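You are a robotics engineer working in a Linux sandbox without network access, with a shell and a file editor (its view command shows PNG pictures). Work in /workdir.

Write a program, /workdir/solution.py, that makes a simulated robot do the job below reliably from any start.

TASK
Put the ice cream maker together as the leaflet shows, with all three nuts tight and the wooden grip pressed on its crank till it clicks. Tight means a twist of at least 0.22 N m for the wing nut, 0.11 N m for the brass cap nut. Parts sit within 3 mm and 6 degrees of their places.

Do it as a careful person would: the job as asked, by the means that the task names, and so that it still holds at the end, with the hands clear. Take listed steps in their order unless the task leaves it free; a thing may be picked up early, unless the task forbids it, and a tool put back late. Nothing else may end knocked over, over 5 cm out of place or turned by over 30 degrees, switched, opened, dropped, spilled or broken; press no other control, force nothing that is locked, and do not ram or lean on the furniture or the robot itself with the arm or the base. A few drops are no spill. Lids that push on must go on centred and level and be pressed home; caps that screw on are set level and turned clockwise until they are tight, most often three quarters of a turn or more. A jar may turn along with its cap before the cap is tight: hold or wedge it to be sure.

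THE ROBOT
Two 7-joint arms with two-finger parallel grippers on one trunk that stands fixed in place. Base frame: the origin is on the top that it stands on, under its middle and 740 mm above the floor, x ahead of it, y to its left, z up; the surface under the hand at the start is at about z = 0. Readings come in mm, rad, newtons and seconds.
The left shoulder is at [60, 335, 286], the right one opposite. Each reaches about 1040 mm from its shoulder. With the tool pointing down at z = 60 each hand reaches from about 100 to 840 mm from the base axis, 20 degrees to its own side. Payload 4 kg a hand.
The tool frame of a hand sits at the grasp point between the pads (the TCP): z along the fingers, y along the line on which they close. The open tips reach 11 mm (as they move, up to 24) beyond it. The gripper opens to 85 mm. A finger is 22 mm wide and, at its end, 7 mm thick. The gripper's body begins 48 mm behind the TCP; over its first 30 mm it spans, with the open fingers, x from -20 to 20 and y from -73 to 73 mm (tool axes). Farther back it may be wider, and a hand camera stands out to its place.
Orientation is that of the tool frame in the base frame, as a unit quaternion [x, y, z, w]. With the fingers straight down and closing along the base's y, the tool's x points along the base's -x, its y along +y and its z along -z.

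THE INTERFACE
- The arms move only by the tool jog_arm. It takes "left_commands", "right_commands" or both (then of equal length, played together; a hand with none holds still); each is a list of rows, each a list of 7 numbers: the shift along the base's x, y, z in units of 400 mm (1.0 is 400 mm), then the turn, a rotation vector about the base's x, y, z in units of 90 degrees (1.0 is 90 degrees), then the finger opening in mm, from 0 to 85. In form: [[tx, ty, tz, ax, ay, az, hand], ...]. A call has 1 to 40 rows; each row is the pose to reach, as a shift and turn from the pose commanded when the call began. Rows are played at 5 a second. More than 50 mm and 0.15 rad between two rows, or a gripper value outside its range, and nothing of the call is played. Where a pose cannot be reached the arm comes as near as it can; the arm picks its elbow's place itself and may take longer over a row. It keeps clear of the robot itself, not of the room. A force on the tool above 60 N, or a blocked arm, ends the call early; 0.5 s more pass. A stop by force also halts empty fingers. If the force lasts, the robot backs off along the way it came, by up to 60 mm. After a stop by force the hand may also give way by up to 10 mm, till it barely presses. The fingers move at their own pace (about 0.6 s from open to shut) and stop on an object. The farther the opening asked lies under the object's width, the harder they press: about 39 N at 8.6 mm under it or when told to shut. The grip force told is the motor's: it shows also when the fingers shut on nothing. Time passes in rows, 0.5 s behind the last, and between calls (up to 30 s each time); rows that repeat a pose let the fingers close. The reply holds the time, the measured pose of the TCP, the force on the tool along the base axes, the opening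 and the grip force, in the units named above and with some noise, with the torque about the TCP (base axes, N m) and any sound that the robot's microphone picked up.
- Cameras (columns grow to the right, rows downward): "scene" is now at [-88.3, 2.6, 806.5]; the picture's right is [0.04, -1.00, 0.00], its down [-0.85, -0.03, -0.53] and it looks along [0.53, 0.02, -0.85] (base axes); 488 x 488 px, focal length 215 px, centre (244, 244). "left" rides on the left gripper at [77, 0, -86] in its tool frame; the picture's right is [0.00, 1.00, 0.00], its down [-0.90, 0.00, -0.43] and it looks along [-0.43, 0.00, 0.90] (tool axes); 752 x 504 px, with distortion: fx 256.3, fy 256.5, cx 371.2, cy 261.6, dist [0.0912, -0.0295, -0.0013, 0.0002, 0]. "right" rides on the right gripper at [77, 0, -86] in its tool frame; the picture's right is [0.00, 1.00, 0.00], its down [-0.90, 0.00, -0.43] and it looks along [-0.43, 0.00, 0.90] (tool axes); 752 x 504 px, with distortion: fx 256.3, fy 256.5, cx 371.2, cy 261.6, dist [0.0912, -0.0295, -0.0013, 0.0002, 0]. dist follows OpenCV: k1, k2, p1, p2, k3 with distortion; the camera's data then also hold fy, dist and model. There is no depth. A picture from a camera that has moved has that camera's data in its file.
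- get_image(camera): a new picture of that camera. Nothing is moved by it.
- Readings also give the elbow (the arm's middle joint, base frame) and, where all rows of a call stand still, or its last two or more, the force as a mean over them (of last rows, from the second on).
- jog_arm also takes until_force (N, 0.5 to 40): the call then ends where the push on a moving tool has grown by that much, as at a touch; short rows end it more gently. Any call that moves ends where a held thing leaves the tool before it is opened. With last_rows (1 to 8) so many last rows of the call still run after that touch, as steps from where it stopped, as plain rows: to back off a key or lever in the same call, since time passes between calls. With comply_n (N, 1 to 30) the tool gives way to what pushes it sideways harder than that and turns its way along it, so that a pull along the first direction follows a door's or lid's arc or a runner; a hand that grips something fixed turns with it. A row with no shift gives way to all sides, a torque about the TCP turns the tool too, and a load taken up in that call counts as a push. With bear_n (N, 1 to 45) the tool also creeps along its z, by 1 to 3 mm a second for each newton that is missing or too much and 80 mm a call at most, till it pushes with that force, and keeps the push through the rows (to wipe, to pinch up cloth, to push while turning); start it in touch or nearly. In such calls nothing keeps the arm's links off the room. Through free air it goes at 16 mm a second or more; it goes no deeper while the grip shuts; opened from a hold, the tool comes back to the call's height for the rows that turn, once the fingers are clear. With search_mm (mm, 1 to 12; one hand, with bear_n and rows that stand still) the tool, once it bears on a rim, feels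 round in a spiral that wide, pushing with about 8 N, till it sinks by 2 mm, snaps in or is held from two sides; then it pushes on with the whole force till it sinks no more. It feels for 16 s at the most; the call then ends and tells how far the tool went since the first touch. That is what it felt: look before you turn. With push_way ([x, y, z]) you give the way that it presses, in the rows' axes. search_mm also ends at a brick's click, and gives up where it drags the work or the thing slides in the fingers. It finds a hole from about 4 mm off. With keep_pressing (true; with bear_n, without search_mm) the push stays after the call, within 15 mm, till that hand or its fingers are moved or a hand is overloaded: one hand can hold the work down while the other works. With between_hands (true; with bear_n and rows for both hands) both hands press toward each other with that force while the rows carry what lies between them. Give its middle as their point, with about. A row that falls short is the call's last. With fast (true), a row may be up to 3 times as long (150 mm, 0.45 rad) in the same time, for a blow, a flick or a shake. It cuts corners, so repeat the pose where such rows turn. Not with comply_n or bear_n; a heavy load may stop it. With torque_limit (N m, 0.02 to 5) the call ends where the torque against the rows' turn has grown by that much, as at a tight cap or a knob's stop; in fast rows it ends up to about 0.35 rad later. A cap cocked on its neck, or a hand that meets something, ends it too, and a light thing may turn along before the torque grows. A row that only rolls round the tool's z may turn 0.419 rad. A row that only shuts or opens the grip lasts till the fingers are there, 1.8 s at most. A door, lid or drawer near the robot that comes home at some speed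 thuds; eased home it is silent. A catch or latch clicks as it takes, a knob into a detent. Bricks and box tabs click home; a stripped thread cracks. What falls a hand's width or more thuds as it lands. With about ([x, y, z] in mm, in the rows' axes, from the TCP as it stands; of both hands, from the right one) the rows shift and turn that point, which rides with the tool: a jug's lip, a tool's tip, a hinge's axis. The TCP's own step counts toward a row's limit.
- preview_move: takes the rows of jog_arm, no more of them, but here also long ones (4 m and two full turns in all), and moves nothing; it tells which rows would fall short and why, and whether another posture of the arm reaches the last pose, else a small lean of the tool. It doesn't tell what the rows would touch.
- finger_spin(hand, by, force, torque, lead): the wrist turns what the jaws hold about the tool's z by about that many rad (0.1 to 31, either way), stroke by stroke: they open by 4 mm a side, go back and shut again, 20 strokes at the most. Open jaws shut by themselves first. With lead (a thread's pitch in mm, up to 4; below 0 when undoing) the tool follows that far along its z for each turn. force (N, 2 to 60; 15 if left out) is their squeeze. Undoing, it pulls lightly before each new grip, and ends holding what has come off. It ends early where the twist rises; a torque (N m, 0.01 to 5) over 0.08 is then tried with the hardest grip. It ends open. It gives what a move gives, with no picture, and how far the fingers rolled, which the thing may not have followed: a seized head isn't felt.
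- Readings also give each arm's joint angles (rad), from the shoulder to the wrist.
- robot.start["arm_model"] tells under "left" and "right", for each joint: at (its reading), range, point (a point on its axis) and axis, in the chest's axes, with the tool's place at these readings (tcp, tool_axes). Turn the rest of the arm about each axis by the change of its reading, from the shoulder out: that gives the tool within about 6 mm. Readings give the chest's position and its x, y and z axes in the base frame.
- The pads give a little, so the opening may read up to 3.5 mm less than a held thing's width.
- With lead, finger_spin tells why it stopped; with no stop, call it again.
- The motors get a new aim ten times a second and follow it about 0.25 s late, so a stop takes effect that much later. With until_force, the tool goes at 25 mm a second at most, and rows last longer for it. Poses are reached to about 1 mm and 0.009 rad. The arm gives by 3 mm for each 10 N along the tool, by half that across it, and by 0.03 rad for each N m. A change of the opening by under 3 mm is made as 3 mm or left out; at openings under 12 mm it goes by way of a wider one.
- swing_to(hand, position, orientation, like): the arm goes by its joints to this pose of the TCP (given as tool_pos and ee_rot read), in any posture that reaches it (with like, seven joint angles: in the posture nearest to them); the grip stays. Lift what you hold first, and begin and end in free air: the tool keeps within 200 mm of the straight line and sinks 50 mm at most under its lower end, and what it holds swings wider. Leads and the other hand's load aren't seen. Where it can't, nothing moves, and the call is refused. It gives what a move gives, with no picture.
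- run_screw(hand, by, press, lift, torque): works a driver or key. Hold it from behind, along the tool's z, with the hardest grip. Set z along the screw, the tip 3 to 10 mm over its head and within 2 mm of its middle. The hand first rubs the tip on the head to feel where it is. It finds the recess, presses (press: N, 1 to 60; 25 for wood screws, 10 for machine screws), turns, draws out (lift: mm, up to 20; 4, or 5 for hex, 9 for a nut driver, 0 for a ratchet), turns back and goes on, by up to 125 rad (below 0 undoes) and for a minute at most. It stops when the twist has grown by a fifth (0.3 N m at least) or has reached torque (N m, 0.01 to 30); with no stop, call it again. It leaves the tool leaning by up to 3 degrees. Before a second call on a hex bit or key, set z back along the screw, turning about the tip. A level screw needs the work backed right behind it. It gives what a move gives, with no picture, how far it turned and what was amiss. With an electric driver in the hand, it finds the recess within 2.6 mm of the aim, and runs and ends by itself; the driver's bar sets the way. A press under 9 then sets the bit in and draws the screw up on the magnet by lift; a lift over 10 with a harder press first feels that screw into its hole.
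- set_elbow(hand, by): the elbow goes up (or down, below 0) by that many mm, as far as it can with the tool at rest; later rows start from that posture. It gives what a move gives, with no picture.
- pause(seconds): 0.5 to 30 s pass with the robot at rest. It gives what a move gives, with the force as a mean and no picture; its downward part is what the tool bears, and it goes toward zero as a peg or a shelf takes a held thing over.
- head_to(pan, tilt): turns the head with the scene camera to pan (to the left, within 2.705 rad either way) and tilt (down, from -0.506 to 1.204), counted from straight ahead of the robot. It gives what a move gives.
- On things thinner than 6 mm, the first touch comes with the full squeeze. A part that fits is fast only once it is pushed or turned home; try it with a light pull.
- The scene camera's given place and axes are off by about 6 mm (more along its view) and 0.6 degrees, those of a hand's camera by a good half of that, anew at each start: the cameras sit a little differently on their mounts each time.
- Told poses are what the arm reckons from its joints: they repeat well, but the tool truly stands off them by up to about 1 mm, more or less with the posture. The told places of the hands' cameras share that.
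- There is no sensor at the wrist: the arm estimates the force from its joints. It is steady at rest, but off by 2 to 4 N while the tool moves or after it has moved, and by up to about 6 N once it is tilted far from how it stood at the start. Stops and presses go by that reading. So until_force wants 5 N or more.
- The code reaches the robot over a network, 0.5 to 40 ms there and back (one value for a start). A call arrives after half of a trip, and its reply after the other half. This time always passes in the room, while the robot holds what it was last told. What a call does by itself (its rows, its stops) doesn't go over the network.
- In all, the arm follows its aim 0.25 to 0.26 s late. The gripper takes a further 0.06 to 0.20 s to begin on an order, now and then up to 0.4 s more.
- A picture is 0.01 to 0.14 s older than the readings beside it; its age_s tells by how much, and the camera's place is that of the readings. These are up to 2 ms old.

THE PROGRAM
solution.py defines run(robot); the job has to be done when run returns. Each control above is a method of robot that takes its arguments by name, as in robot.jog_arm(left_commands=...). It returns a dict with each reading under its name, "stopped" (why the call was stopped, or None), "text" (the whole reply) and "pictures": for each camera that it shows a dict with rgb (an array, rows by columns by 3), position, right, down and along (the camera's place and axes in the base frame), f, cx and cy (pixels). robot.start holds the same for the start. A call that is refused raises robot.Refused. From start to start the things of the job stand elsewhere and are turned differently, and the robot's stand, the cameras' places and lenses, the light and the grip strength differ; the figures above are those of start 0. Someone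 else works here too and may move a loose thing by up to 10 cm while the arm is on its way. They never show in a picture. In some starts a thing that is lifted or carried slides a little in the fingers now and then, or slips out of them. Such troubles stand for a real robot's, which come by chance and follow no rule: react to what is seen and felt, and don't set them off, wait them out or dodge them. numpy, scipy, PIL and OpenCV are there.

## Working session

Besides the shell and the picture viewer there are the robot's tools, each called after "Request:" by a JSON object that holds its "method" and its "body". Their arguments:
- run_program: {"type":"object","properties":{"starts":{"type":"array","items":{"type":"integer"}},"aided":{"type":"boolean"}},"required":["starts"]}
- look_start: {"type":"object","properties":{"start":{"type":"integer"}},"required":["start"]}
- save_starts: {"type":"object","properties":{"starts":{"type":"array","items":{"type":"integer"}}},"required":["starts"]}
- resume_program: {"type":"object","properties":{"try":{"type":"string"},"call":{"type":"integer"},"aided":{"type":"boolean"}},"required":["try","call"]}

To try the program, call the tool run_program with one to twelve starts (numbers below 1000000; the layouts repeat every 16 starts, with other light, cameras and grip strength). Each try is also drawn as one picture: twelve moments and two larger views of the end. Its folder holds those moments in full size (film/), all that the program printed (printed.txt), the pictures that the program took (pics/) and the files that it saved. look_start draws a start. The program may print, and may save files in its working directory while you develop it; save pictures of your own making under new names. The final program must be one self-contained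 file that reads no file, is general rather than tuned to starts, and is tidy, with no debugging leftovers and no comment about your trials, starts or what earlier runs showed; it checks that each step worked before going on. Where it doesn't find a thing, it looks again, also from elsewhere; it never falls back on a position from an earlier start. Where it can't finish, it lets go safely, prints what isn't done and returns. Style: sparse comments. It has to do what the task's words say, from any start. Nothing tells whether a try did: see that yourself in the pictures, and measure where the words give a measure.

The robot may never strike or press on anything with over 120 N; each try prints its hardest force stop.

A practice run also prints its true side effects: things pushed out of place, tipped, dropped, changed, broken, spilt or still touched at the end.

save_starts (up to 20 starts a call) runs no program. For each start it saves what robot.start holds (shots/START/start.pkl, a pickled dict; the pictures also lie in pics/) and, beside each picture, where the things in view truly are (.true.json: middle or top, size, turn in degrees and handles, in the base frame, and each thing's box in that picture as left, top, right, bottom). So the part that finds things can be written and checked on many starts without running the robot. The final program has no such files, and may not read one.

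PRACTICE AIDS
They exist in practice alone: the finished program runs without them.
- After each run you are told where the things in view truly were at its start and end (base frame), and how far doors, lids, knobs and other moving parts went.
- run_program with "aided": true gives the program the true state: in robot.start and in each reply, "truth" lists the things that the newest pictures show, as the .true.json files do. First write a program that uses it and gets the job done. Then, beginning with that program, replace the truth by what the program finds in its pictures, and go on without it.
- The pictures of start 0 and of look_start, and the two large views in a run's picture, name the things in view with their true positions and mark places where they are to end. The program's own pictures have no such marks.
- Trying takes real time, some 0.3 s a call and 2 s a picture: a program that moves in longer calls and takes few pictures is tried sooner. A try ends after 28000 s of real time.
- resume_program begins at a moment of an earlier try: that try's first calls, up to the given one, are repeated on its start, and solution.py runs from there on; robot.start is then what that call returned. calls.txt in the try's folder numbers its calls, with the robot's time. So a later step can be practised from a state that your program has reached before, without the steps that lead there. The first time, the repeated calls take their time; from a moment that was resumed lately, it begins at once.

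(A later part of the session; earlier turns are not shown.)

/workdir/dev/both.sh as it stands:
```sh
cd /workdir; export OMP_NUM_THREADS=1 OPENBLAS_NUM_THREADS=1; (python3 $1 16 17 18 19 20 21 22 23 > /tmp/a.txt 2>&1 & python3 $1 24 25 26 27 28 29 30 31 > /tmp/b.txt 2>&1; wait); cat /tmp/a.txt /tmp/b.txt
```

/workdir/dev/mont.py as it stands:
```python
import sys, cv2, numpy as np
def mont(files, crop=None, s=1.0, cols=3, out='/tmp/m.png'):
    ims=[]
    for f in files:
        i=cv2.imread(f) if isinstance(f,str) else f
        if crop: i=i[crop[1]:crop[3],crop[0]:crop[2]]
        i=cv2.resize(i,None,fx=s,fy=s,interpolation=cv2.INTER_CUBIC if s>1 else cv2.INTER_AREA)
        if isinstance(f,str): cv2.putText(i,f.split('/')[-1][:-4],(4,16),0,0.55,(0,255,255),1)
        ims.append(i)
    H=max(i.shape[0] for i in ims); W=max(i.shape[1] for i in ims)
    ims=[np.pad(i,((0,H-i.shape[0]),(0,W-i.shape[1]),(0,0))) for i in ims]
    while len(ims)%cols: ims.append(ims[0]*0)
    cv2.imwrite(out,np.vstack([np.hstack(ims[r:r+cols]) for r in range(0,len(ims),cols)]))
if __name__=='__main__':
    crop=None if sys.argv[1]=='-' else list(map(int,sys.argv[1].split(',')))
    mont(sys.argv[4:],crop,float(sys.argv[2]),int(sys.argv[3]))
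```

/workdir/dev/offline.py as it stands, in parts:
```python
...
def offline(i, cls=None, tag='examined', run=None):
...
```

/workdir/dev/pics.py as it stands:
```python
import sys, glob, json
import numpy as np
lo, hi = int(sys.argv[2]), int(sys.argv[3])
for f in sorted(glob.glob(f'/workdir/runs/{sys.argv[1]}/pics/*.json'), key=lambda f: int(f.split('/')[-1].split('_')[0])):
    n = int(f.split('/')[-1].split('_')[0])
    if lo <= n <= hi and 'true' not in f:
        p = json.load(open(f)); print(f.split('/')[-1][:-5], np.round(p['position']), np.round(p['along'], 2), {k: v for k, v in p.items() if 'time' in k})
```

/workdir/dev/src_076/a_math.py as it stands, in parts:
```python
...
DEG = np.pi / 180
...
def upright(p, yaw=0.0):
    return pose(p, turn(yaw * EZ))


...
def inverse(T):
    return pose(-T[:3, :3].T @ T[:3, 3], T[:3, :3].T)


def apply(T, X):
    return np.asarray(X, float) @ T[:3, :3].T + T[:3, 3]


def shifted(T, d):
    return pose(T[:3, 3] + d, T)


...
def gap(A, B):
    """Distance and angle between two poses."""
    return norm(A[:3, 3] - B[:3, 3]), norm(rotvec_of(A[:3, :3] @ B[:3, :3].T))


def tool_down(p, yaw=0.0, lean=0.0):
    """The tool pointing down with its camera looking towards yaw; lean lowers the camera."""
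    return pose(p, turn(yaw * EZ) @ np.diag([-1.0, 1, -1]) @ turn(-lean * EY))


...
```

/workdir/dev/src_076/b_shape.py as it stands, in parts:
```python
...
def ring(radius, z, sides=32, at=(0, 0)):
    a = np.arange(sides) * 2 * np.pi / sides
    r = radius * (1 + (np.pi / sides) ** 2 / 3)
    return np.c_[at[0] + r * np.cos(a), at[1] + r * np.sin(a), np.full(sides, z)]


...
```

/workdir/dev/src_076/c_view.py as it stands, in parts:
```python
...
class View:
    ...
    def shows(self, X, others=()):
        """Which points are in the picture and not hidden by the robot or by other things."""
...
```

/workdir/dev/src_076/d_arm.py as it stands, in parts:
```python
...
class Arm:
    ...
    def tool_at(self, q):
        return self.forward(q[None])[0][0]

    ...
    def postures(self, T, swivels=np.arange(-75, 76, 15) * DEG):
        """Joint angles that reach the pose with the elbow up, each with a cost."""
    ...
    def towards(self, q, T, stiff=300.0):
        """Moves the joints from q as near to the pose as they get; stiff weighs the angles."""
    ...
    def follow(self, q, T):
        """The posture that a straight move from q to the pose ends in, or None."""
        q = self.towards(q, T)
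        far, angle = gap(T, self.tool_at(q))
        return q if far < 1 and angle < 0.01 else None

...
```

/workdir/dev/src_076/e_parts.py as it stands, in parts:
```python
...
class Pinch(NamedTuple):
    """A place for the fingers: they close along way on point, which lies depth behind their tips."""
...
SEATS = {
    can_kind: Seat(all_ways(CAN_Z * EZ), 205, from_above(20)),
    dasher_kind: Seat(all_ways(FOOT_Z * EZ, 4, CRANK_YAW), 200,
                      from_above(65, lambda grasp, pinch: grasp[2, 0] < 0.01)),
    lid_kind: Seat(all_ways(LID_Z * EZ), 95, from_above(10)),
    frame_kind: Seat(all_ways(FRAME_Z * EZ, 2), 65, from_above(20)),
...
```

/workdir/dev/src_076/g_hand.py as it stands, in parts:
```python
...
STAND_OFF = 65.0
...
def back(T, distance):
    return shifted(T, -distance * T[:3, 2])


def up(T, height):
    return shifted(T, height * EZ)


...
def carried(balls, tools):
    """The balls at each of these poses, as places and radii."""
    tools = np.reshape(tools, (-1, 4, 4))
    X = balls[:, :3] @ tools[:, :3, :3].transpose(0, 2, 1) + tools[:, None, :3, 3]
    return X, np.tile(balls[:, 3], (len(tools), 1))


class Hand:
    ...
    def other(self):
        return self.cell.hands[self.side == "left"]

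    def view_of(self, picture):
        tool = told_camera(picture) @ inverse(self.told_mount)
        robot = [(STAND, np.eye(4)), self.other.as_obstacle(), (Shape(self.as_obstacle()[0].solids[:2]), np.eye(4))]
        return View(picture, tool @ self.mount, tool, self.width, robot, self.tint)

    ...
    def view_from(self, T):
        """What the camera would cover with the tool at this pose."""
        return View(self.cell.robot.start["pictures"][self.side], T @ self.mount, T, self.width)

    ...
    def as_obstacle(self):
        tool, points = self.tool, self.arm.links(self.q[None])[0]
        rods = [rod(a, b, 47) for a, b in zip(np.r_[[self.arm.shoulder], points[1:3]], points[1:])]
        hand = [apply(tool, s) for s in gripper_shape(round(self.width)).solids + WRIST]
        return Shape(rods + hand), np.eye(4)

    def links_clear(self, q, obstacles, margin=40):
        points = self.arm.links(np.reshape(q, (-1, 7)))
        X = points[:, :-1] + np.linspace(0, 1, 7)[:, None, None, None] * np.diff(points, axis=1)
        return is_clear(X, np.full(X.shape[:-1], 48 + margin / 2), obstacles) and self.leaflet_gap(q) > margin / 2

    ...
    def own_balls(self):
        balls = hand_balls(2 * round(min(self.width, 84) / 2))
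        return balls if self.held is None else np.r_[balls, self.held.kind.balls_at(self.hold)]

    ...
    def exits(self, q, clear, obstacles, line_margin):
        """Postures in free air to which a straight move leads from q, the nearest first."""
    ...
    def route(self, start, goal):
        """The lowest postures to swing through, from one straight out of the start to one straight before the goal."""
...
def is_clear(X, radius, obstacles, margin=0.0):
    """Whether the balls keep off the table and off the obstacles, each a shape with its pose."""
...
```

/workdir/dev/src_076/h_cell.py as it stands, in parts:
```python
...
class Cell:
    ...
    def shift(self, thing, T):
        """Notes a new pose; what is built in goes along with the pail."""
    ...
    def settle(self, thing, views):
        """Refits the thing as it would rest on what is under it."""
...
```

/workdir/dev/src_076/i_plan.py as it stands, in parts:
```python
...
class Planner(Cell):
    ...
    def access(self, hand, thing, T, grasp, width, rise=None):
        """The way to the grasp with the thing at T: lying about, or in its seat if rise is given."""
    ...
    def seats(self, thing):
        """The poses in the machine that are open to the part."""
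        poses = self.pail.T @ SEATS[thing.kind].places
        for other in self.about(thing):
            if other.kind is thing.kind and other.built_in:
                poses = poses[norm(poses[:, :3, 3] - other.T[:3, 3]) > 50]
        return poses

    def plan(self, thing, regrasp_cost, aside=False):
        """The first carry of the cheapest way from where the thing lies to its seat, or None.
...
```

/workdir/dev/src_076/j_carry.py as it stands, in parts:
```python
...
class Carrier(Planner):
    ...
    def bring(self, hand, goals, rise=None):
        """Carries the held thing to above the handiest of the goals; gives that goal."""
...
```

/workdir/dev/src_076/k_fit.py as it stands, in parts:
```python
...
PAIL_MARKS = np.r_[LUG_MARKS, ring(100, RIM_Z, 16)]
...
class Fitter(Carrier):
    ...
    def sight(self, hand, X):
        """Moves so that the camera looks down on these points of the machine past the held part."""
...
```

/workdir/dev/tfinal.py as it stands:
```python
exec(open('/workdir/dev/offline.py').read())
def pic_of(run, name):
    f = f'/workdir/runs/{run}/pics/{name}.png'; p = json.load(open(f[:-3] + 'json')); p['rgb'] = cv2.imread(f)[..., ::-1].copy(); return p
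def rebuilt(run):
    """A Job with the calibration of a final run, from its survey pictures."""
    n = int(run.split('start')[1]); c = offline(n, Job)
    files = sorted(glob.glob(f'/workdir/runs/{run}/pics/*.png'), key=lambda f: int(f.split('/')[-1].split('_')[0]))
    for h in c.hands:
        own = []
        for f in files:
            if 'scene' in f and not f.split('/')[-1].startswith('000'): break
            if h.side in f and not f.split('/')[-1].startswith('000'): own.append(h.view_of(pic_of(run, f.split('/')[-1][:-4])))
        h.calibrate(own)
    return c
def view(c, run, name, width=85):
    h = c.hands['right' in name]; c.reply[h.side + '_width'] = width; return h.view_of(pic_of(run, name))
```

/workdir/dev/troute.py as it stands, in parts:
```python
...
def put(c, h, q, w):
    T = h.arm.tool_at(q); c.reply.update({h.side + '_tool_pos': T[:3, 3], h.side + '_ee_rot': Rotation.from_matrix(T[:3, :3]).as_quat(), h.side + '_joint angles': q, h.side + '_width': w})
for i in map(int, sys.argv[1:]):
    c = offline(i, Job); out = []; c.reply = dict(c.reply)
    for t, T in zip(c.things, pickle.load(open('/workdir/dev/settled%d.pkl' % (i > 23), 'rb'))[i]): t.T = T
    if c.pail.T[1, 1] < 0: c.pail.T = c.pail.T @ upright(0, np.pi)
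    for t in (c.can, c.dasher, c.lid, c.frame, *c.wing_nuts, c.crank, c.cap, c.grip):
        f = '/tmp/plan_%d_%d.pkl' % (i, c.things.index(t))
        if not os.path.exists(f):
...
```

Request:
{"method": "run_program", "body": {"starts": [3010,3011,3012,3014,3015,3004]}}

```text
start 3010: the program ran to its end; ended at 2168 s after 816 calls; force stops 0; side effects: none; picture: runs/077_start3010/film.png
truly, at the start (base frame, mm): ice cream pail middle [382.0, -28.0, 104.0], turned 135.0 degrees; cream can middle [200.0, 101.0, 78.0], turned 19.0 degrees; dasher middle [128.0, 388.0, 32.0], turned 62.0 degrees; can lid middle [564.0, -183.0, 21.0], turned 11.0 degrees; cross frame middle [722.0, -192.0, 29.0], turned -135.0 degrees; crank arm middle [640.0, -93.0, 26.0], turned 135.0 degrees; wing nut middle [552.0, 216.0, 8.0], turned 42.0 degrees; wing nut middle [709.0, 59.0, 8.0], turned 160.0 degrees; brass cap nut middle [540.0, 153.0, 10.0], turned 81.0 degrees; crank grip middle [575.0, 9.0, 12.0], turned -3.0 degrees; ice cream parts board middle [294.0, 251.0, 9.0], turned 135.0 degrees; ice cream maker leaflet middle [448.0, -393.0, 133.0], turned 138.0 degrees
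truly, at the end (base frame, mm): ice cream pail middle [377.0, -33.0, 104.0], turned 130.0 degrees; cream can middle [376.0, -33.0, 89.0], turned -128.0 degrees; can lid middle [377.0, -32.0, 166.0], turned -125.0 degrees; cross frame middle [377.0, -32.0, 192.0], turned -50.0 degrees; crank arm middle [403.0, -11.0, 221.0], turned 39.0 degrees; wing nut middle [448.0, -117.0, 205.0], turned -103.0 degrees; wing nut middle [307.0, 52.0, 205.0], turned 45.0 degrees; brass cap nut middle [378.0, -31.0, 226.0], turned 3.0 degrees; crank grip middle [430.0, 11.0, 236.0], turned 14.0 degrees; ice cream maker leaflet middle [448.0, -393.0, 133.0], turned 138.0 degrees
truly, parts that move: toaster browning dial turns from 0 (shut) to 250 (open) degrees: 100 at the start, 100 to 100 on the way, 100 at the end; toaster cancel button slides from 0 (shut) to 2 (open) mm: -0 at the start, -0 to -0 on the way, -0 at the end
The ice cream maker is put together.

start 3011: the program ran to its end; ended at 2877 s after 1209 calls; force stops 0; side effects: none; picture: runs/077_start3011/film.png
truly, at the start (base frame, mm): ice cream pail middle [276.0, -134.0, 104.0], turned 135.0 degrees; cream can middle [142.0, 73.0, 81.0], turned -91.0 degrees; dasher middle [280.0, 122.0, 40.0], turned -99.0 degrees; can lid middle [472.0, -272.0, 21.0], turned 162.0 degrees; cross frame middle [630.0, -328.0, 23.0], turned 63.0 degrees; crank arm middle [534.0, -199.0, 26.0], turned 135.0 degrees; wing nut middle [635.0, -95.0, 9.0], turned -50.0 degrees; wing nut middle [542.0, -58.0, 9.0], turned -152.0 degrees; brass cap nut middle [466.0, 6.0, 10.0], turned 160.0 degrees; crank grip middle [456.0, -106.0, 12.0], turned -162.0 degrees; ice cream maker leaflet middle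 [345.0, -507.0, 133.0], turned 137.0 degrees; ice cream parts board middle [173.0, 145.0, 9.0], turned 135.0 degrees; ice cream parts board middle [555.0, -237.0, 9.0], turned 135.0 degrees
truly, at the end (base frame, mm): ice cream pail middle [276.0, -134.0, 104.0], turned 134.0 degrees; cream can middle [274.0, -135.0, 89.0], turned -88.0 degrees; dasher middle [275.0, -135.0, 123.0], turned -138.0 degrees; can lid middle [275.0, -134.0, 166.0], turned 123.0 degrees; cross frame middle [276.0, -135.0, 192.0], turned -46.0 degrees; crank arm middle [300.0, -111.0, 221.0], turned 44.0 degrees; wing nut middle [352.0, -214.0, 205.0], turned 126.0 degrees; wing nut middle [199.0, -55.0, 205.0], turned -7.0 degrees; brass cap nut middle [277.0, -134.0, 226.0], turned -52.0 degrees; crank grip middle [324.0, -87.0, 236.0], turned -142.0 degrees; ice cream maker leaflet middle [345.0, -507.0, 133.0], turned 137.0 degrees
truly, parts that move: toaster browning dial turns from 0 (shut) to 250 (open) degrees: 100 at the start, 100 to 100 on the way, 100 at the end; toaster cancel button slides from 0 (shut) to 2 (open) mm: -0 at the start, -0 to -0 on the way, -0 at the end; toaster lever slides from 0 (shut) to 76 (open) mm: -0 at the start, -0 to -0 on the way, -0 at the end
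Trouble in putting the dasher in: the pail is not where it was
Trouble in freeing the right hand: no way to bring the dasher there
Trouble in putting the frame on: the frame slipped out of the fingers
Trouble in tightening wing nut 1: the right arm did not get there (stopped (right hand): the held thing left the tool; the commanded pose is now the measured one)
Trouble in freeing the right hand: the wing nut slipped out of the fingers
Trouble in tightening wing nut 2: the wing nut slipped out of the fingers
Trouble in tightening wing nut 2: the right hand did not get there (stopped in row 4 (right hand): the held thing left the tool; the commanded pose is now the measured one)
Trouble in freeing the right hand: the wing nut slipped out of the fingers
The ice cream maker is put together.

start 3012: the program ran to its end; ended at 2268 s after 840 calls; force stops 0; side effects: none; picture: runs/077_start3012/film.png
truly, at the start (base frame, mm): ice cream pail middle [265.0, -101.0, 104.0], turned -135.0 degrees; cream can middle [104.0, 156.0, 81.0], turned 143.0 degrees; dasher middle [74.0, 75.0, 36.0], turned -109.0 degrees; can lid middle [482.0, -261.0, 21.0], turned 93.0 degrees; cross frame middle [676.0, -249.0, 29.0], turned -134.0 degrees; crank arm middle [574.0, -166.0, 26.0], turned 131.0 degrees; wing nut middle [495.0, 147.0, 8.0], turned -106.0 degrees; wing nut middle [539.0, 37.0, 8.0], turned 132.0 degrees; brass cap nut middle [562.0, -73.0, 18.0], turned 166.0 degrees; crank grip middle [488.0, -43.0, 12.0], turned -89.0 degrees; ice cream maker leaflet middle [376.0, -482.0, 133.0], turned 135.0 degrees; ice cream parts board middle [209.0, 180.0, 9.0], turned 135.0 degrees; ice cream parts board middle [592.0, -205.0, 9.0], turned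 131.0 degrees
truly, at the end (base frame, mm): ice cream pail middle [266.0, -101.0, 104.0], turned -136.0 degrees; cream can middle [266.0, -100.0, 89.0], turned -45.0 degrees; can lid middle [266.0, -102.0, 166.0], turned 44.0 degrees; cross frame middle [266.0, -102.0, 192.0], turned 44.0 degrees; crank arm middle [243.0, -78.0, 222.0], turned 134.0 degrees; wing nut middle [188.0, -178.0, 205.0], turned -82.0 degrees; wing nut middle [345.0, -24.0, 205.0], turned 38.0 degrees; brass cap nut middle [266.0, -101.0, 226.0], turned -160.0 degrees; crank grip middle [219.0, -54.0, 237.0], turned -170.0 degrees; ice cream maker leaflet middle [376.0, -482.0, 133.0], turned 135.0 degrees
truly, parts that move: toaster browning dial turns from 0 (shut) to 250 (open) degrees: 100 at the start, 100 to 100 on the way, 100 at the end; toaster cancel button slides from 0 (shut) to 2 (open) mm: -0 at the start, -0 to -0 on the way, -0 at the end; toaster lever slides from 0 (shut) to 76 (open) mm: -0 at the start, -0 to -0 on the way, -0 at the end
Trouble in putting the dasher in: no free way for the left arm
Trouble in freeing the left hand: no free way for the left arm
Trouble in putting the frame on: the frame slipped out of the fingers
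The ice cream maker is put together.

start 3014: the program ran to its end; ended at 1971 s after 787 calls; force stops 0; side effects: none; picture: runs/077_start3014/film.png
truly, at the start (base frame, mm): ice cream pail middle [382.0, -28.0, 104.0], turned 135.0 degrees; cream can middle [233.0, 154.0, 81.0], turned -92.0 degrees; dasher middle [424.0, 121.0, 32.0], turned 120.0 degrees; can lid middle [569.0, -152.0, 21.0], turned 135.0 degrees; cross frame middle [722.0, -192.0, 29.0], turned -135.0 degrees; crank arm middle [640.0, -93.0, 26.0], turned 135.0 degrees; wing nut middle [814.0, -173.0, 8.0], turned 46.0 degrees; wing nut middle [679.0, 74.0, 8.0], turned -155.0 degrees; brass cap nut middle [748.0, -317.0, 10.0], turned 19.0 degrees; crank grip middle [616.0, 95.0, 12.0], turned 26.0 degrees; ice cream maker leaflet middle [453.0, -393.0, 133.0], turned 134.0 degrees; ice cream parts board middle [661.0, -131.0, 9.0], turned 135.0 degrees; ice cream parts board middle [292.0, 257.0, 9.0], turned 133.0 degrees
truly, at the end (base frame, mm): ice cream pail middle [382.0, -29.0, 104.0], turned 135.0 degrees; cream can middle [381.0, -30.0, 89.0], turned -63.0 degrees; can lid middle [381.0, -28.0, 166.0], turned 31.0 degrees; cross frame middle [382.0, -28.0, 192.0], turned -45.0 degrees; crank arm middle [406.0, -5.0, 221.0], turned 44.0 degrees; wing nut middle [460.0, -106.0, 205.0], turned 101.0 degrees; wing nut middle [304.0, 49.0, 205.0], turned 159.0 degrees; brass cap nut middle [382.0, -27.0, 226.0], turned 3.0 degrees; crank grip middle [430.0, 19.0, 236.0], turned -4.0 degrees; ice cream maker leaflet middle [453.0, -393.0, 133.0], turned 134.0 degrees
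truly, parts that move: toaster browning dial turns from 0 (shut) to 250 (open) degrees: 100 at the start, 100 to 100 on the way, 100 at the end; toaster cancel button slides from 0 (shut) to 2 (open) mm: -0 at the start, -0 to -0 on the way, -0 at the end
The ice cream maker is put together.

start 3015: the program ran to its end; ended at 2072 s after 783 calls; force stops 0; side effects: none; picture: runs/077_start3015/film.png
truly, at the start (base frame, mm): ice cream pail middle [346.0, -64.0, 104.0], turned 135.0 degrees; cream can middle [206.0, 90.0, 81.0], turned -174.0 degrees; dasher middle [398.0, 63.0, 97.0], turned -52.0 degrees; can lid middle [548.0, -219.0, 21.0], turned 148.0 degrees; cross frame middle [710.0, -226.0, 29.0], turned -136.0 degrees; crank arm middle [651.0, -124.0, 26.0], turned -104.0 degrees; wing nut middle [604.0, 80.0, 8.0], turned 80.0 degrees; wing nut middle [512.0, 95.0, 8.0], turned 4.0 degrees; brass cap nut middle [717.0, -142.0, 18.0], turned 120.0 degrees; crank grip middle [594.0, 20.0, 12.0], turned -132.0 degrees; ice cream maker leaflet middle [394.0, -451.0, 133.0], turned 143.0 degrees; ice cream parts board middle [244.0, 216.0, 9.0], turned 135.0 degrees; ice cream parts board middle [650.0, -164.0, 9.0], turned 134.0 degrees
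truly, at the end (base frame, mm): ice cream pail middle [346.0, -62.0, 104.0], turned 133.0 degrees; cream can middle [344.0, -63.0, 89.0], turned 150.0 degrees; can lid middle [344.0, -62.0, 166.0], turned 95.0 degrees; cross frame middle [345.0, -62.0, 192.0], turned -47.0 degrees; crank arm middle [369.0, -39.0, 221.0], turned 43.0 degrees; wing nut middle [271.0, 19.0, 205.0], turned 124.0 degrees; wing nut middle [420.0, -143.0, 205.0], turned 23.0 degrees; brass cap nut middle [346.0, -61.0, 226.0], turned -92.0 degrees; crank grip middle [394.0, -15.0, 236.0], turned -51.0 degrees; ice cream maker leaflet middle [394.0, -451.0, 133.0], turned 143.0 degrees
truly, parts that move: toaster browning dial turns from 0 (shut) to 250 (open) degrees: 100 at the start, 100 to 100 on the way, 100 at the end; toaster cancel button slides from 0 (shut) to 2 (open) mm: -0 at the start, -0 to -0 on the way, -0 at the end; toaster lever slides from 0 (shut) to 76 (open) mm: -0 at the start, -0 to -0 on the way, -0 at the end
The ice cream maker is put together.

start 3004: the program ran to its end; ended at 1879 s after 752 calls; force stops 0; side effects: none; picture: runs/077_start3004/film.png
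truly, at the start (base frame, mm): ice cream pail middle [364.0, -68.0, 104.0], turned -138.0 degrees; cream can middle [169.0, 82.0, 81.0], turned 141.0 degrees; dasher middle [381.0, 71.0, 32.0], turned -105.0 degrees; can lid middle [461.0, -243.0, 21.0], turned 138.0 degrees; cross frame middle [651.0, -262.0, 29.0], turned -135.0 degrees; crank arm middle [569.0, -163.0, 26.0], turned 135.0 degrees; wing nut middle [467.0, 109.0, 8.0], turned 171.0 degrees; wing nut middle [548.0, -287.0, 16.0], turned 4.0 degrees; brass cap nut middle [608.0, -82.0, 18.0], turned -180.0 degrees; crank grip middle [676.0, -382.0, 12.0], turned 117.0 degrees; ice cream maker leaflet middle [388.0, -464.0, 133.0], turned 133.0 degrees; ice cream parts board middle [590.0, -202.0, 9.0], turned 135.0 degrees; ice cream parts board middle [217.0, 185.0, 9.0], turned 138.0 degrees
truly, at the end (base frame, mm): ice cream pail middle [364.0, -68.0, 104.0], turned -138.0 degrees; cream can middle [363.0, -67.0, 89.0], turned 70.0 degrees; can lid middle [363.0, -68.0, 166.0], turned -114.0 degrees; cross frame middle [363.0, -68.0, 192.0], turned -138.0 degrees; crank arm middle [340.0, -44.0, 222.0], turned 133.0 degrees; wing nut middle [445.0, 6.0, 205.0], turned -10.0 degrees; wing nut middle [283.0, -142.0, 205.0], turned -7.0 degrees; brass cap nut middle [363.0, -67.0, 226.0], turned -50.0 degrees; crank grip middle [317.0, -19.0, 237.0], turned 44.0 degrees; ice cream maker leaflet middle [388.0, -464.0, 133.0], turned 133.0 degrees
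truly, parts that move: toaster browning dial turns from 0 (shut) to 250 (open) degrees: 100 at the start, 100 to 100 on the way, 100 at the end; toaster cancel button slides from 0 (shut) to 2 (open) mm: -0 at the start, -0 to -0 on the way, -0 at the end; toaster lever slides from 0 (shut) to 76 (open) mm: -0 at the start, -0 to -0 on the way, -0 at the end
The ice cream maker is put together.
```

```bash
cd /workdir && python3 dev/pics.py 077_start3011 70 230 | cut -c1-62; echo; python3 dev/pics.py 077_start3012 70 200 | cut -c1-62
```

```text
072_right [ 202. -100.  516.] [-0.    0.29 -0.96] {}
081_right [ 325. -188.  325.] [-0.    0.3  -0.95] {}
088_right [378. -50. 236.] [-0.41  0.71 -0.57] {}
093_right [268. 145. 317.] [ 0.13 -0.23 -0.96] {}
100_right [194.  90. 215.] [ 0.12  0.24 -0.96] {}
107_right [212.  84. 211.] [ 0.13  0.24 -0.96] {}
121_right [ 279. -135.  370.] [-0.96  0.26 -0.09] {}
124_right [ 278. -135.  385.] [-0.96  0.26 -0.09] {}
128_right [ 278. -135.  425.] [-0.96  0.26 -0.09] {}
139_right [352.  64. 264.] [-0.28 -0.33 -0.9 ] {}
151_right [ 244. -134.  444.] [ 0.27 -0.   -0.96] {}
154_right [276.  12. 413.] [ 0.   -0.58 -0.81] {}
157_right [336.  71. 356.] [-0.   -0.27 -0.96] {}
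162_right [430. -37. 283.] [-0.51  0.29 -0.81] {}
168_right [303. 105. 177.] [-0.09 -0.61 -0.78] {}
176_right [336.  95. 170.] [-0.08 -0.62 -0.78] {}
181_right [375.  87. 171.] [-0.53 -0.33 -0.79] {}
192_right [336. 164. 283.] [ 0.   -0.58 -0.81] {}
196_right [335.  20. 308.] [ 0.    0.27 -0.96] {}
201_right [271. 110. 207.] [ 0.01 -0.27 -0.96] {}
209_right [274.  65. 203.] [ 0.02 -0.28 -0.96] {}
216_right [ 391. -394.  371.] [-0.26  0.96 -0.09] {}

079_right [294. -14. 315.] [ 0.11 -0.42 -0.9 ] {}
086_right [247. -25. 231.] [-0.71  0.42 -0.56] {}
091_right [ 48.  88. 314.] [ 0.23 -0.14 -0.96] {}
107_left [ -8. 130. 206.] [ 0.11 -0.21 -0.97] {}
113_left [ 25. 112. 204.] [ 0.11 -0.21 -0.97] {}
117_left [ 25. 112. 219.] [ 0.11 -0.21 -0.97] {}
120_left [ 25. 112. 234.] [ 0.11 -0.21 -0.97] {}
127_left [360.  82. 262.] [ 0.41 -0.12 -0.91] {}
139_right [283. -72. 447.] [-0.13 -0.23 -0.96] {}
142_right [138. -28. 415.] [ 0.5  -0.29 -0.82] {}
145_right [393. 100. 357.] [-0.13 -0.23 -0.96] {}
151_right [407. -59. 284.] [ 0.    0.58 -0.81] {}
158_left [493.  89. 208.] [-0.13 -0.23 -0.96] {}
164_left [457.  83. 202.] [-0.14 -0.23 -0.96] {}
172_left [261. 187. 370.] [-0.25 -0.96 -0.08] {}
189_left [310.  75. 211.] [-0.25 -0.96 -0.11] {}
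196_left [ 493. -276.  228.] [-0.13  0.23 -0.96] {}
```

```bash
cd /workdir && A=runs/077_start3011/pics; B=runs/077_start3012/pics; python3 dev/mont.py - 0.46 4 $A/107_right.png $A/121_right.png $A/128_right.png $A/139_right.png $A/157_right.png $A/209_right.png $A/216_right.png $B/107_left.png $B/113_left.png $B/120_left.png $B/127_left.png $B/145_right.png
```

```text
(no output)
```

View /tmp/m.png

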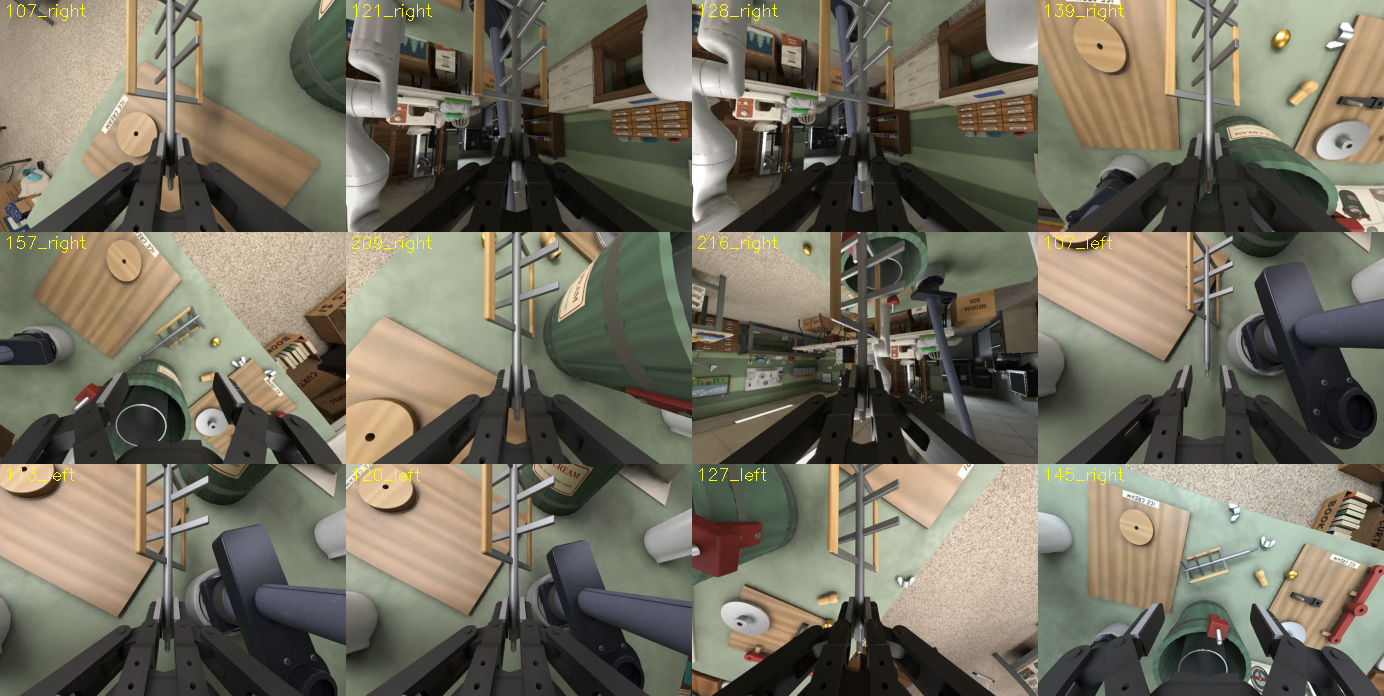

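```bash
cd /workdir && cat > /tmp/t7.py <<'E'
src=open('/workdir/dev/troute.py').read()
exec(src.split('for i in map',1)[0]); exec(open('/workdir/dev/tfinal.py').read())
run='077_start3012'; c=rebuilt(run); c.reply=dict(c.reply)
if c.pail.T[1, 1] < 0: c.pail.T = c.pail.T @ upright(0, np.pi)
c.can.T,c.can.built_in=c.seats(c.can)[0],True
h=c.hands[0]; t=c.dasher; print(t.middle)
v=view(c,run,'107_left',30); c.follow(t,[v]); c.settle(t,[v]); print(t.middle)
A=view(c,run,'113_left',10).tool; S=v.tool; G=back(S,-STAND_OFF); print('grasp',G[:3,3],'lifted',A[:3,3],G[:3,2])
grasp=inverse(t.T)@G
way=c.access(h,t,t.T,grasp,10); print(way and (way.cost,way.lift,way.above))
p=c.plan(t,3); print('plan',p.hand.side,(t.T@p.grasp)[:3,3],p.goals is None)
pickle.dump((grasp,t.T,A),open('/tmp/g.pkl','wb'))
q=way.above; put(c,h,q,10); h.held,h.hold,h.pinch=t,inverse(grasp),t.kind.pinches[0]; t.T=None
obstacles=[*c.obstacles(),h.other.as_obstacle()]
for dz in (0,15,30):
  q1=h.arm.towards(q,up(h.arm.tool_at(q),dz))
  for m,lm in ((40,10),(30,10),(20,0),(20,-5),(10,-5)):
    clear=functools.partial(h.swing_clear,obstacles=obstacles,margin=m)
    print(dz,m,lm,[ (h.arm.tool_at(e)-h.arm.tool_at(q1))[:3,3].round().tolist() for e in h.exits(q1,clear,obstacles,lm)])
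print('links',[(m,h.links_clear(q,obstacles,m)) for m in (40,20,10,0)])
X,r=carried(h.own_balls(),h.tool)
for k,o in enumerate(obstacles):
    m=[m for m in (-5,0,3,6,10,20,30,40) if not is_clear(X,r,[o],m)]
    if m: print('obstacle',k,len(obstacles),m[0])
E
python3 /tmp/t7.py; grep -n "^STAND\|^KEEP_OUT" -A3 src/*.py | cut -c1-170
```

```text
[73.88 74.32 35.62]
[74.32 75.11 36.55]
grasp [ 6.68 95.72 40.53] lifted [ 6.87 95.58 90.43] [ 0.51 -0.3  -0.81]
(np.float64(1.6600785443748216), array([ 0.,  0., 50.]), array([ 2.2 ,  0.58, -0.46,  2.46,  1.07,  0.92,  2.88]))
plan left [ 7.19 95.3  40.9 ] True
0 40 10 [[-1.0, 52.0, 50.0], [45.0, -1.0, 111.0], [72.0, -5.0, 175.0], [90.0, 0.0, 215.0], [-38.0, 8.0, 250.0]]
0 30 10 [[15.0, 15.0, 50.0], [-0.0, -1.0, 110.0], [0.0, -0.0, 170.0], [-5.0, 1.0, 216.0], [-38.0, 8.0, 250.0]]
0 20 0 [[15.0, 15.0, 50.0], [-0.0, -1.0, 110.0], [0.0, -0.0, 170.0], [-5.0, 1.0, 216.0], [-38.0, 8.0, 250.0]]
0 20 -5 [[15.0, 15.0, 50.0], [-0.0, -1.0, 110.0], [0.0, -0.0, 170.0], [-5.0, 1.0, 216.0], [-38.0, 8.0, 250.0]]
0 10 -5 [[0.0, 0.0, 0.0], [-0.0, 0.0, 50.0], [-0.0, -1.0, 110.0], [0.0, -0.0, 170.0], [-5.0, 1.0, 216.0], [-38.0, 8.0, 250.0]]
15 40 10 [[15.0, 27.0, 52.0], [46.0, -2.0, 111.0], [74.0, -6.0, 176.0], [-15.0, 4.0, 210.0], [-50.0, 9.0, 247.0]]
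15 30 10 [[15.0, 15.0, 50.0], [-0.0, -1.0, 110.0], [0.0, -0.0, 170.0], [-15.0, 4.0, 210.0], [-50.0, 9.0, 247.0]]
15 20 0 [[21.0, -0.0, 50.0], [-0.0, -1.0, 110.0], [0.0, -0.0, 170.0], [-15.0, 4.0, 210.0], [-50.0, 9.0, 247.0]]
15 20 -5 [[21.0, -0.0, 50.0], [-0.0, -1.0, 110.0], [0.0, -0.0, 170.0], [-15.0, 4.0, 210.0], [-50.0, 9.0, 247.0]]
15 10 -5 [[0.0, 0.0, 0.0], [-0.0, -0.0, 50.0], [-0.0, -1.0, 110.0], [0.0, -0.0, 170.0], [-15.0, 4.0, 210.0], [-50.0, 9.0, 247.0]]
30 40 10 [[26.0, 32.0, 51.0], [46.0, -2.0, 110.0], [74.0, -4.0, 170.0], [-25.0, 6.0, 205.0], [-62.0, 10.0, 245.0]]
30 30 10 [[15.0, 15.0, 50.0], [-0.0, -1.0, 110.0], [0.0, -0.0, 170.0], [-25.0, 6.0, 205.0], [-62.0, 10.0, 245.0]]
30 20 0 [[-0.0, -0.0, 50.0], [-0.0, -1.0, 110.0], [0.0, -0.0, 170.0], [-25.0, 6.0, 205.0], [-62.0, 10.0, 245.0]]
30 20 -5 [[-0.0, -0.0, 50.0], [-0.0, -1.0, 110.0], [0.0, -0.0, 170.0], [-25.0, 6.0, 205.0], [-62.0, 10.0, 245.0]]
30 10 -5 [[0.0, 0.0, 0.0], [-0.0, -0.0, 50.0], [-0.0, -1.0, 110.0], [0.0, -0.0, 170.0], [-25.0, 6.0, 205.0], [-62.0, 10.0, 245.0]]
links [(40, np.True_), (20, np.True_), (10, np.True_), (0, np.True_)]
obstacle 12 15 20
src/e_parts.py:51:STAND = Shape([lathe((44, 0), (44, 85), sides=16), box(-135, 74, -25, 25, 80, 110),
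src/e_parts.py-52-               rod(np.array([0, 0, 120]), np.array([-110, 0, 700]), 22),
src/e_parts.py-53-               *[lathe((47, 0), (47, 160), (55, 260), (55, 335), sides=16, at=(60, y)) for y in (-330, 330)]])
src/e_parts.py-54-# The head, and a wall that keeps each arm from reaching round behind the column.
src/e_parts.py:55:KEEP_OUT = Shape([box(-170, -30, -70, 70, 680, 860), box(-600, -135, -5, 5, 80, 860)])
src/e_parts.py-56-
src/e_parts.py-57-
src/e_parts.py-58-def staves(profile, count):
--
src/g_hand.py:5:STAND_OFF = 65.0
src/g_hand.py-6-# Room for swings, for the straight moves at their ends, and between a held part and the table's edge; best first.
src/g_hand.py-7-ROUTE_MARGINS = ((40, 10, 150), (40, 10, 105), (30, 10, 85), (40, 10, 50), (30, 10, 0), (30, 10, -np.inf),
src/g_hand.py-8-                 (20, 0, -np.inf), (20, -5, -np.inf), (10, -5, -np.inf))
```

```bash
cd /workdir && cat >> /tmp/t7.py <<'E'
print('-----')
def tryit(q,label):
    put(c,h,q,10); out=[]
    def travel(goal):
        t0=time.time()
        try: r=h.route(h.q,goal); out.append('ok %d goal %s'%(len(r),goal.round(2)))
        except Trouble as e: out.append('FAIL goal %s'%goal.round(2))
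        out.append('%.0fs'%(time.time()-t0))
    h.travel=travel
    c.bring(h,c.seats(t),SEATS[t.kind].rise); print(label,q.round(2),out,flush=True)
opts,cost=h.arm.postures(A)
for k in np.argsort(cost)[:6]: tryit(opts[k],'cost %.1f'%cost[k])
E
python3 /tmp/t7.py | sed -n '/-----/,$p'; grep -n "swing_to\|set_elbow" runs/077_start3012/calls.txt | sed -n 28,45p | tr '\n' ' '; sed -n 84,112p runs/077_start3012/calls.txt | tr '\n' ';'
```

```text
-----
cost 1.6 [-0.04 -0.68 -2.25  2.45  0.3   0.38 -2.36] ['ok 3 goal [ 1.46  0.56 -0.38  1.35  1.08  1.86  1.01]', '4s']
cost 1.8 [ 1.94  0.72 -0.85  2.45  1.14  1.17  2.72] ['FAIL goal [ 1.46  0.56 -0.38  1.35  1.08  1.86  1.01]', '6s']
cost 1.8 [ 0.13 -0.84 -1.96  2.45 -0.33  0.41 -1.68] ['ok 3 goal [ 1.46  0.56 -0.38  1.35  1.08  1.86  1.01]', '3s']
cost 1.9 [ 1.8   0.89 -1.12  2.45  1.17  1.4   2.6 ] ['FAIL goal [ 1.46  0.56 -0.38  1.35  1.08  1.86  1.01]', '6s']
cost 2.1 [ 2.18  0.58 -0.48  2.46 -2.06 -0.93 -0.28] ['FAIL goal [ 1.46  0.56 -0.38  1.35  1.08  1.86  1.01]', '4s']
cost 2.1 [ 2.18  0.58 -0.48  2.46  1.08  0.93  2.86] ['FAIL goal [ 1.46  0.56 -0.38  1.35  1.08  1.86  1.01]', '6s']
114:114 326.7 s swing_to 117:117 331.9 s swing_to 120:120 337.9 s swing_to 124:124 348.7 s swing_to 129:129 368.7 s swing_to 130:130 374.3 s swing_to 141:141 393.8 s swing_to 142:142 400.6 s swing_to 163:163 439.5 s swing_to 169:169 452.3 s swing_to 173:173 463.6 s swing_to 174:174 471.0 s swing_to 176:176 477.9 s swing_to 189:189 495.4 s swing_to 211:211 533.9 s swing_to 216:216 541.8 s swing_to 220:220 557.5 s swing_to 229:229 576.1 s swing_to 84 255.5 s swing_to;85 258.5 s swing_to;86 259.6 s jog_arm;87 260.4 s jog_arm;88 260.4 s get_image;89 261.5 s jog_arm;90 264.2 s jog_arm;91 265.5 s jog_arm;92 267.2 s jog_arm;93 267.9 s jog_arm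;94 267.9 s get_image;95 276.1 s jog_arm;96 276.8 s jog_arm;97 276.8 s get_image;98 286.3 s jog_arm;99 287.0 s jog_arm;100 287.0 s get_image;101 293.9 s jog_arm;102 297.1 s swing_to;103 300.4 s swing_to;104 302.2 s jog_arm;105 302.9 s jog_arm;106 302.9 s get_image;107 305.1 s jog_arm;108 307.2 s jog_arm;109 309.7 s jog_arm;110 311.0 s jog_arm;111 312.7 s jog_arm;112 314.1 s jog_arm;
```

```bash
cd /workdir && cat > dev/tsight.py <<'E'
exec(open('/workdir/dev/troute.py').read().split('for i in map',1)[0])
rng=np.random.default_rng(int(sys.argv[1]))
for i in map(int, sys.argv[1:]):
    c = offline(i, Job); c.reply = dict(c.reply); out=[]
    for t, T in zip(c.things, pickle.load(open('/workdir/dev/settled%d.pkl' % (i > 23), 'rb'))[i]): t.T = T
    if c.pail.T[1, 1] < 0: c.pail.T = c.pail.T @ upright(0, np.pi)
    c.can.T, c.can.built_in = c.seats(c.can)[0], True
    t=c.dasher; r=pickle.load(open('/tmp/plan_%d_%d.pkl' % (i, c.things.index(t)),'rb')); t.T=None; P=c.pail.T
    for n in range(5):
        c.shift(c.pail, shifted(P, np.r_[rng.uniform(-35,35,2),0]*(n>0)))
        h = c.hands[r[0]]; put(c, h, h.arm.postures(tool_down([300,300*h.outward,450],rng.uniform(-3,3)))[0][0] if n else r[4], r[2][2]); h.held, h.hold, h.pinch = t, inverse(r[1]), Pinch(*r[2])
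        h.travel=lambda q: put(c,h,q,h.width); h.line=lambda T,*a,**k: put(c,h,h.arm.follow(h.q,T),h.width)
        c.check_hold=lambda h: h.view_from(h.tool); c.find_pail=lambda v: None
        try: c.bring(h, c.seats(t), SEATS[t.kind].rise)
        except Trouble: out.append('--'); continue
        A=h.tool; X=apply(c.pail.T,PAIL_MARKS); t0=time.time(); v=c.sight(h,X)
        o=[(t.kind.shape,h.part),(c.pail.kind.bulk,c.pail.T)]
        out.append('%.2f/%.2f(%d,%d)'%(v.shows(X,o[:1]).mean(), v.shows(apply(c.can.T,ring(50,145.5,24)),o).mean(), gap(A,h.tool)[0], gap(A,h.tool)[1]/DEG))
    print(i%16,h.side[0],' '.join(out),'%.1fs'%(time.time()-t0),flush=True)
E
time sh dev/both.sh dev/tsight.py
```

```text
Traceback (most recent call last):
  File "/workdir/dev/tsight.py", line 16, in <module>
    A=h.tool; X=apply(c.pail.T,PAIL_MARKS); t0=time.time(); v=c.sight(h,X)
                                                              ~~~~~~~^^^^^
  File "/workdir/src/k_fit.py", line 73, in sight
    view = hand.view_from(T)
  File "/workdir/src/g_hand.py", line 89, in view_from
    return View(self.cell.robot.start["pictures"][self.side], T @ self.mount, T, self.width)
  File "/workdir/src/c_view.py", line 58, in __init__
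    self.rgb = picture["rgb"]
               ~~~~~~~^^^^^^^
KeyError: 'rgb'
Traceback (most recent call last):
  File "/workdir/dev/tsight.py", line 16, in <module>
    A=h.tool; X=apply(c.pail.T,PAIL_MARKS); t0=time.time(); v=c.sight(h,X)
                                                              ~~~~~~~^^^^^
  File "/workdir/src/k_fit.py", line 73, in sight
    view = hand.view_from(T)
  File "/workdir/src/g_hand.py", line 89, in view_from
    return View(self.cell.robot.start["pictures"][self.side], T @ self.mount, T, self.width)
  File "/workdir/src/c_view.py", line 58, in __init__
    self.rgb = picture["rgb"]
               ~~~~~~~^^^^^^^
KeyError: 'rgb'
real	0m0.768s
user	0m1.329s
sys	0m0.122s
```

```bash
cd /workdir && sed -i "s/c = offline(i, Job); c.reply = dict(c.reply); out=\[\]/c = offline(i, Job); c.reply = dict(c.reply); out=[]\n    for s in HANDS: c.robot.start['pictures'][s]['rgb'] = np.zeros((504, 752, 3), np.uint8)/" dev/tsight.py && time sh dev/both.sh dev/tsight.py
```

```text
0 l 0.71/0.21(171,0) 0.71/0.21(171,0) 0.71/0.21(171,0) 0.71/0.21(171,0) 0.32/0.00(44,0) 0.1s
1 r 0.68/0.54(173,0) 0.68/0.54(173,0) 0.68/0.54(173,0) 0.68/0.54(173,0) 0.68/0.54(173,0) 0.1s
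2 l 0.82/0.42(152,0) 0.57/0.33(84,0) 0.71/0.46(4,28) 0.82/0.42(152,0) 0.82/0.42(152,0) 0.1s
3 r 0.25/0.00(1,0) 0.25/0.00(1,0) 0.29/0.00(44,0) 0.29/0.00(44,0) 0.39/0.00(73,0) 0.1s
4 r 0.82/0.38(156,0) 0.82/0.42(90,28) 0.82/0.38(156,0) 0.82/0.38(156,0) 0.82/0.38(156,0) 0.1s
5 l 0.43/0.17(77,0) 0.43/0.17(77,0) 0.43/0.17(77,0) 0.43/0.17(77,0) 0.43/0.17(77,0) 0.1s
6 r 0.71/0.54(167,0) 0.71/0.54(167,0) 0.71/0.54(167,0) 0.43/0.38(112,0) 0.71/0.54(167,0) 0.1s
7 l 0.75/0.42(168,0) 0.75/0.42(168,0) 0.75/0.42(168,0) 0.32/0.00(77,0) 0.75/0.42(168,0) 0.1s
8 l 0.46/0.29(84,0) 0.46/0.29(84,0) 0.46/0.29(84,0) 0.61/0.38(158,0) 0.61/0.38(158,0) 0.1s
9 l 0.43/0.29(87,0) 0.64/0.62(155,0) 0.64/0.62(155,0) 0.43/0.29(87,0) 0.43/0.29(87,0) 0.1s
10 r 0.32/0.00(46,0) 0.32/0.00(46,0) 0.32/0.00(43,0) 0.32/0.00(46,0) 0.32/0.00(43,0) 0.1s
11 l 0.36/0.00(48,0) 0.36/0.00(48,0) 0.36/0.00(48,0) 0.36/0.00(48,0) 0.36/0.00(48,0) 0.1s
12 l 0.61/0.38(165,0) 0.61/0.38(165,0) 0.61/0.38(165,0) 0.61/0.38(165,0) 0.61/0.38(165,0) 0.1s
13 l 0.32/0.00(45,0) 0.36/0.21(118,0) 0.32/0.00(45,0) 0.36/0.21(118,0) 0.36/0.21(118,0) 0.1s
14 l 0.68/0.25(84,0) 0.68/0.25(84,0) 0.68/0.25(84,0) 0.89/0.62(85,28) 0.68/0.25(84,0) 0.1s
15 l 0.68/0.62(175,0) 0.57/0.29(164,0) 0.68/0.62(175,0) 0.68/0.62(175,0) 0.68/0.62(175,0) 0.1s
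real	0m7.950s
user	0m14.511s
sys	0m1.126s
```

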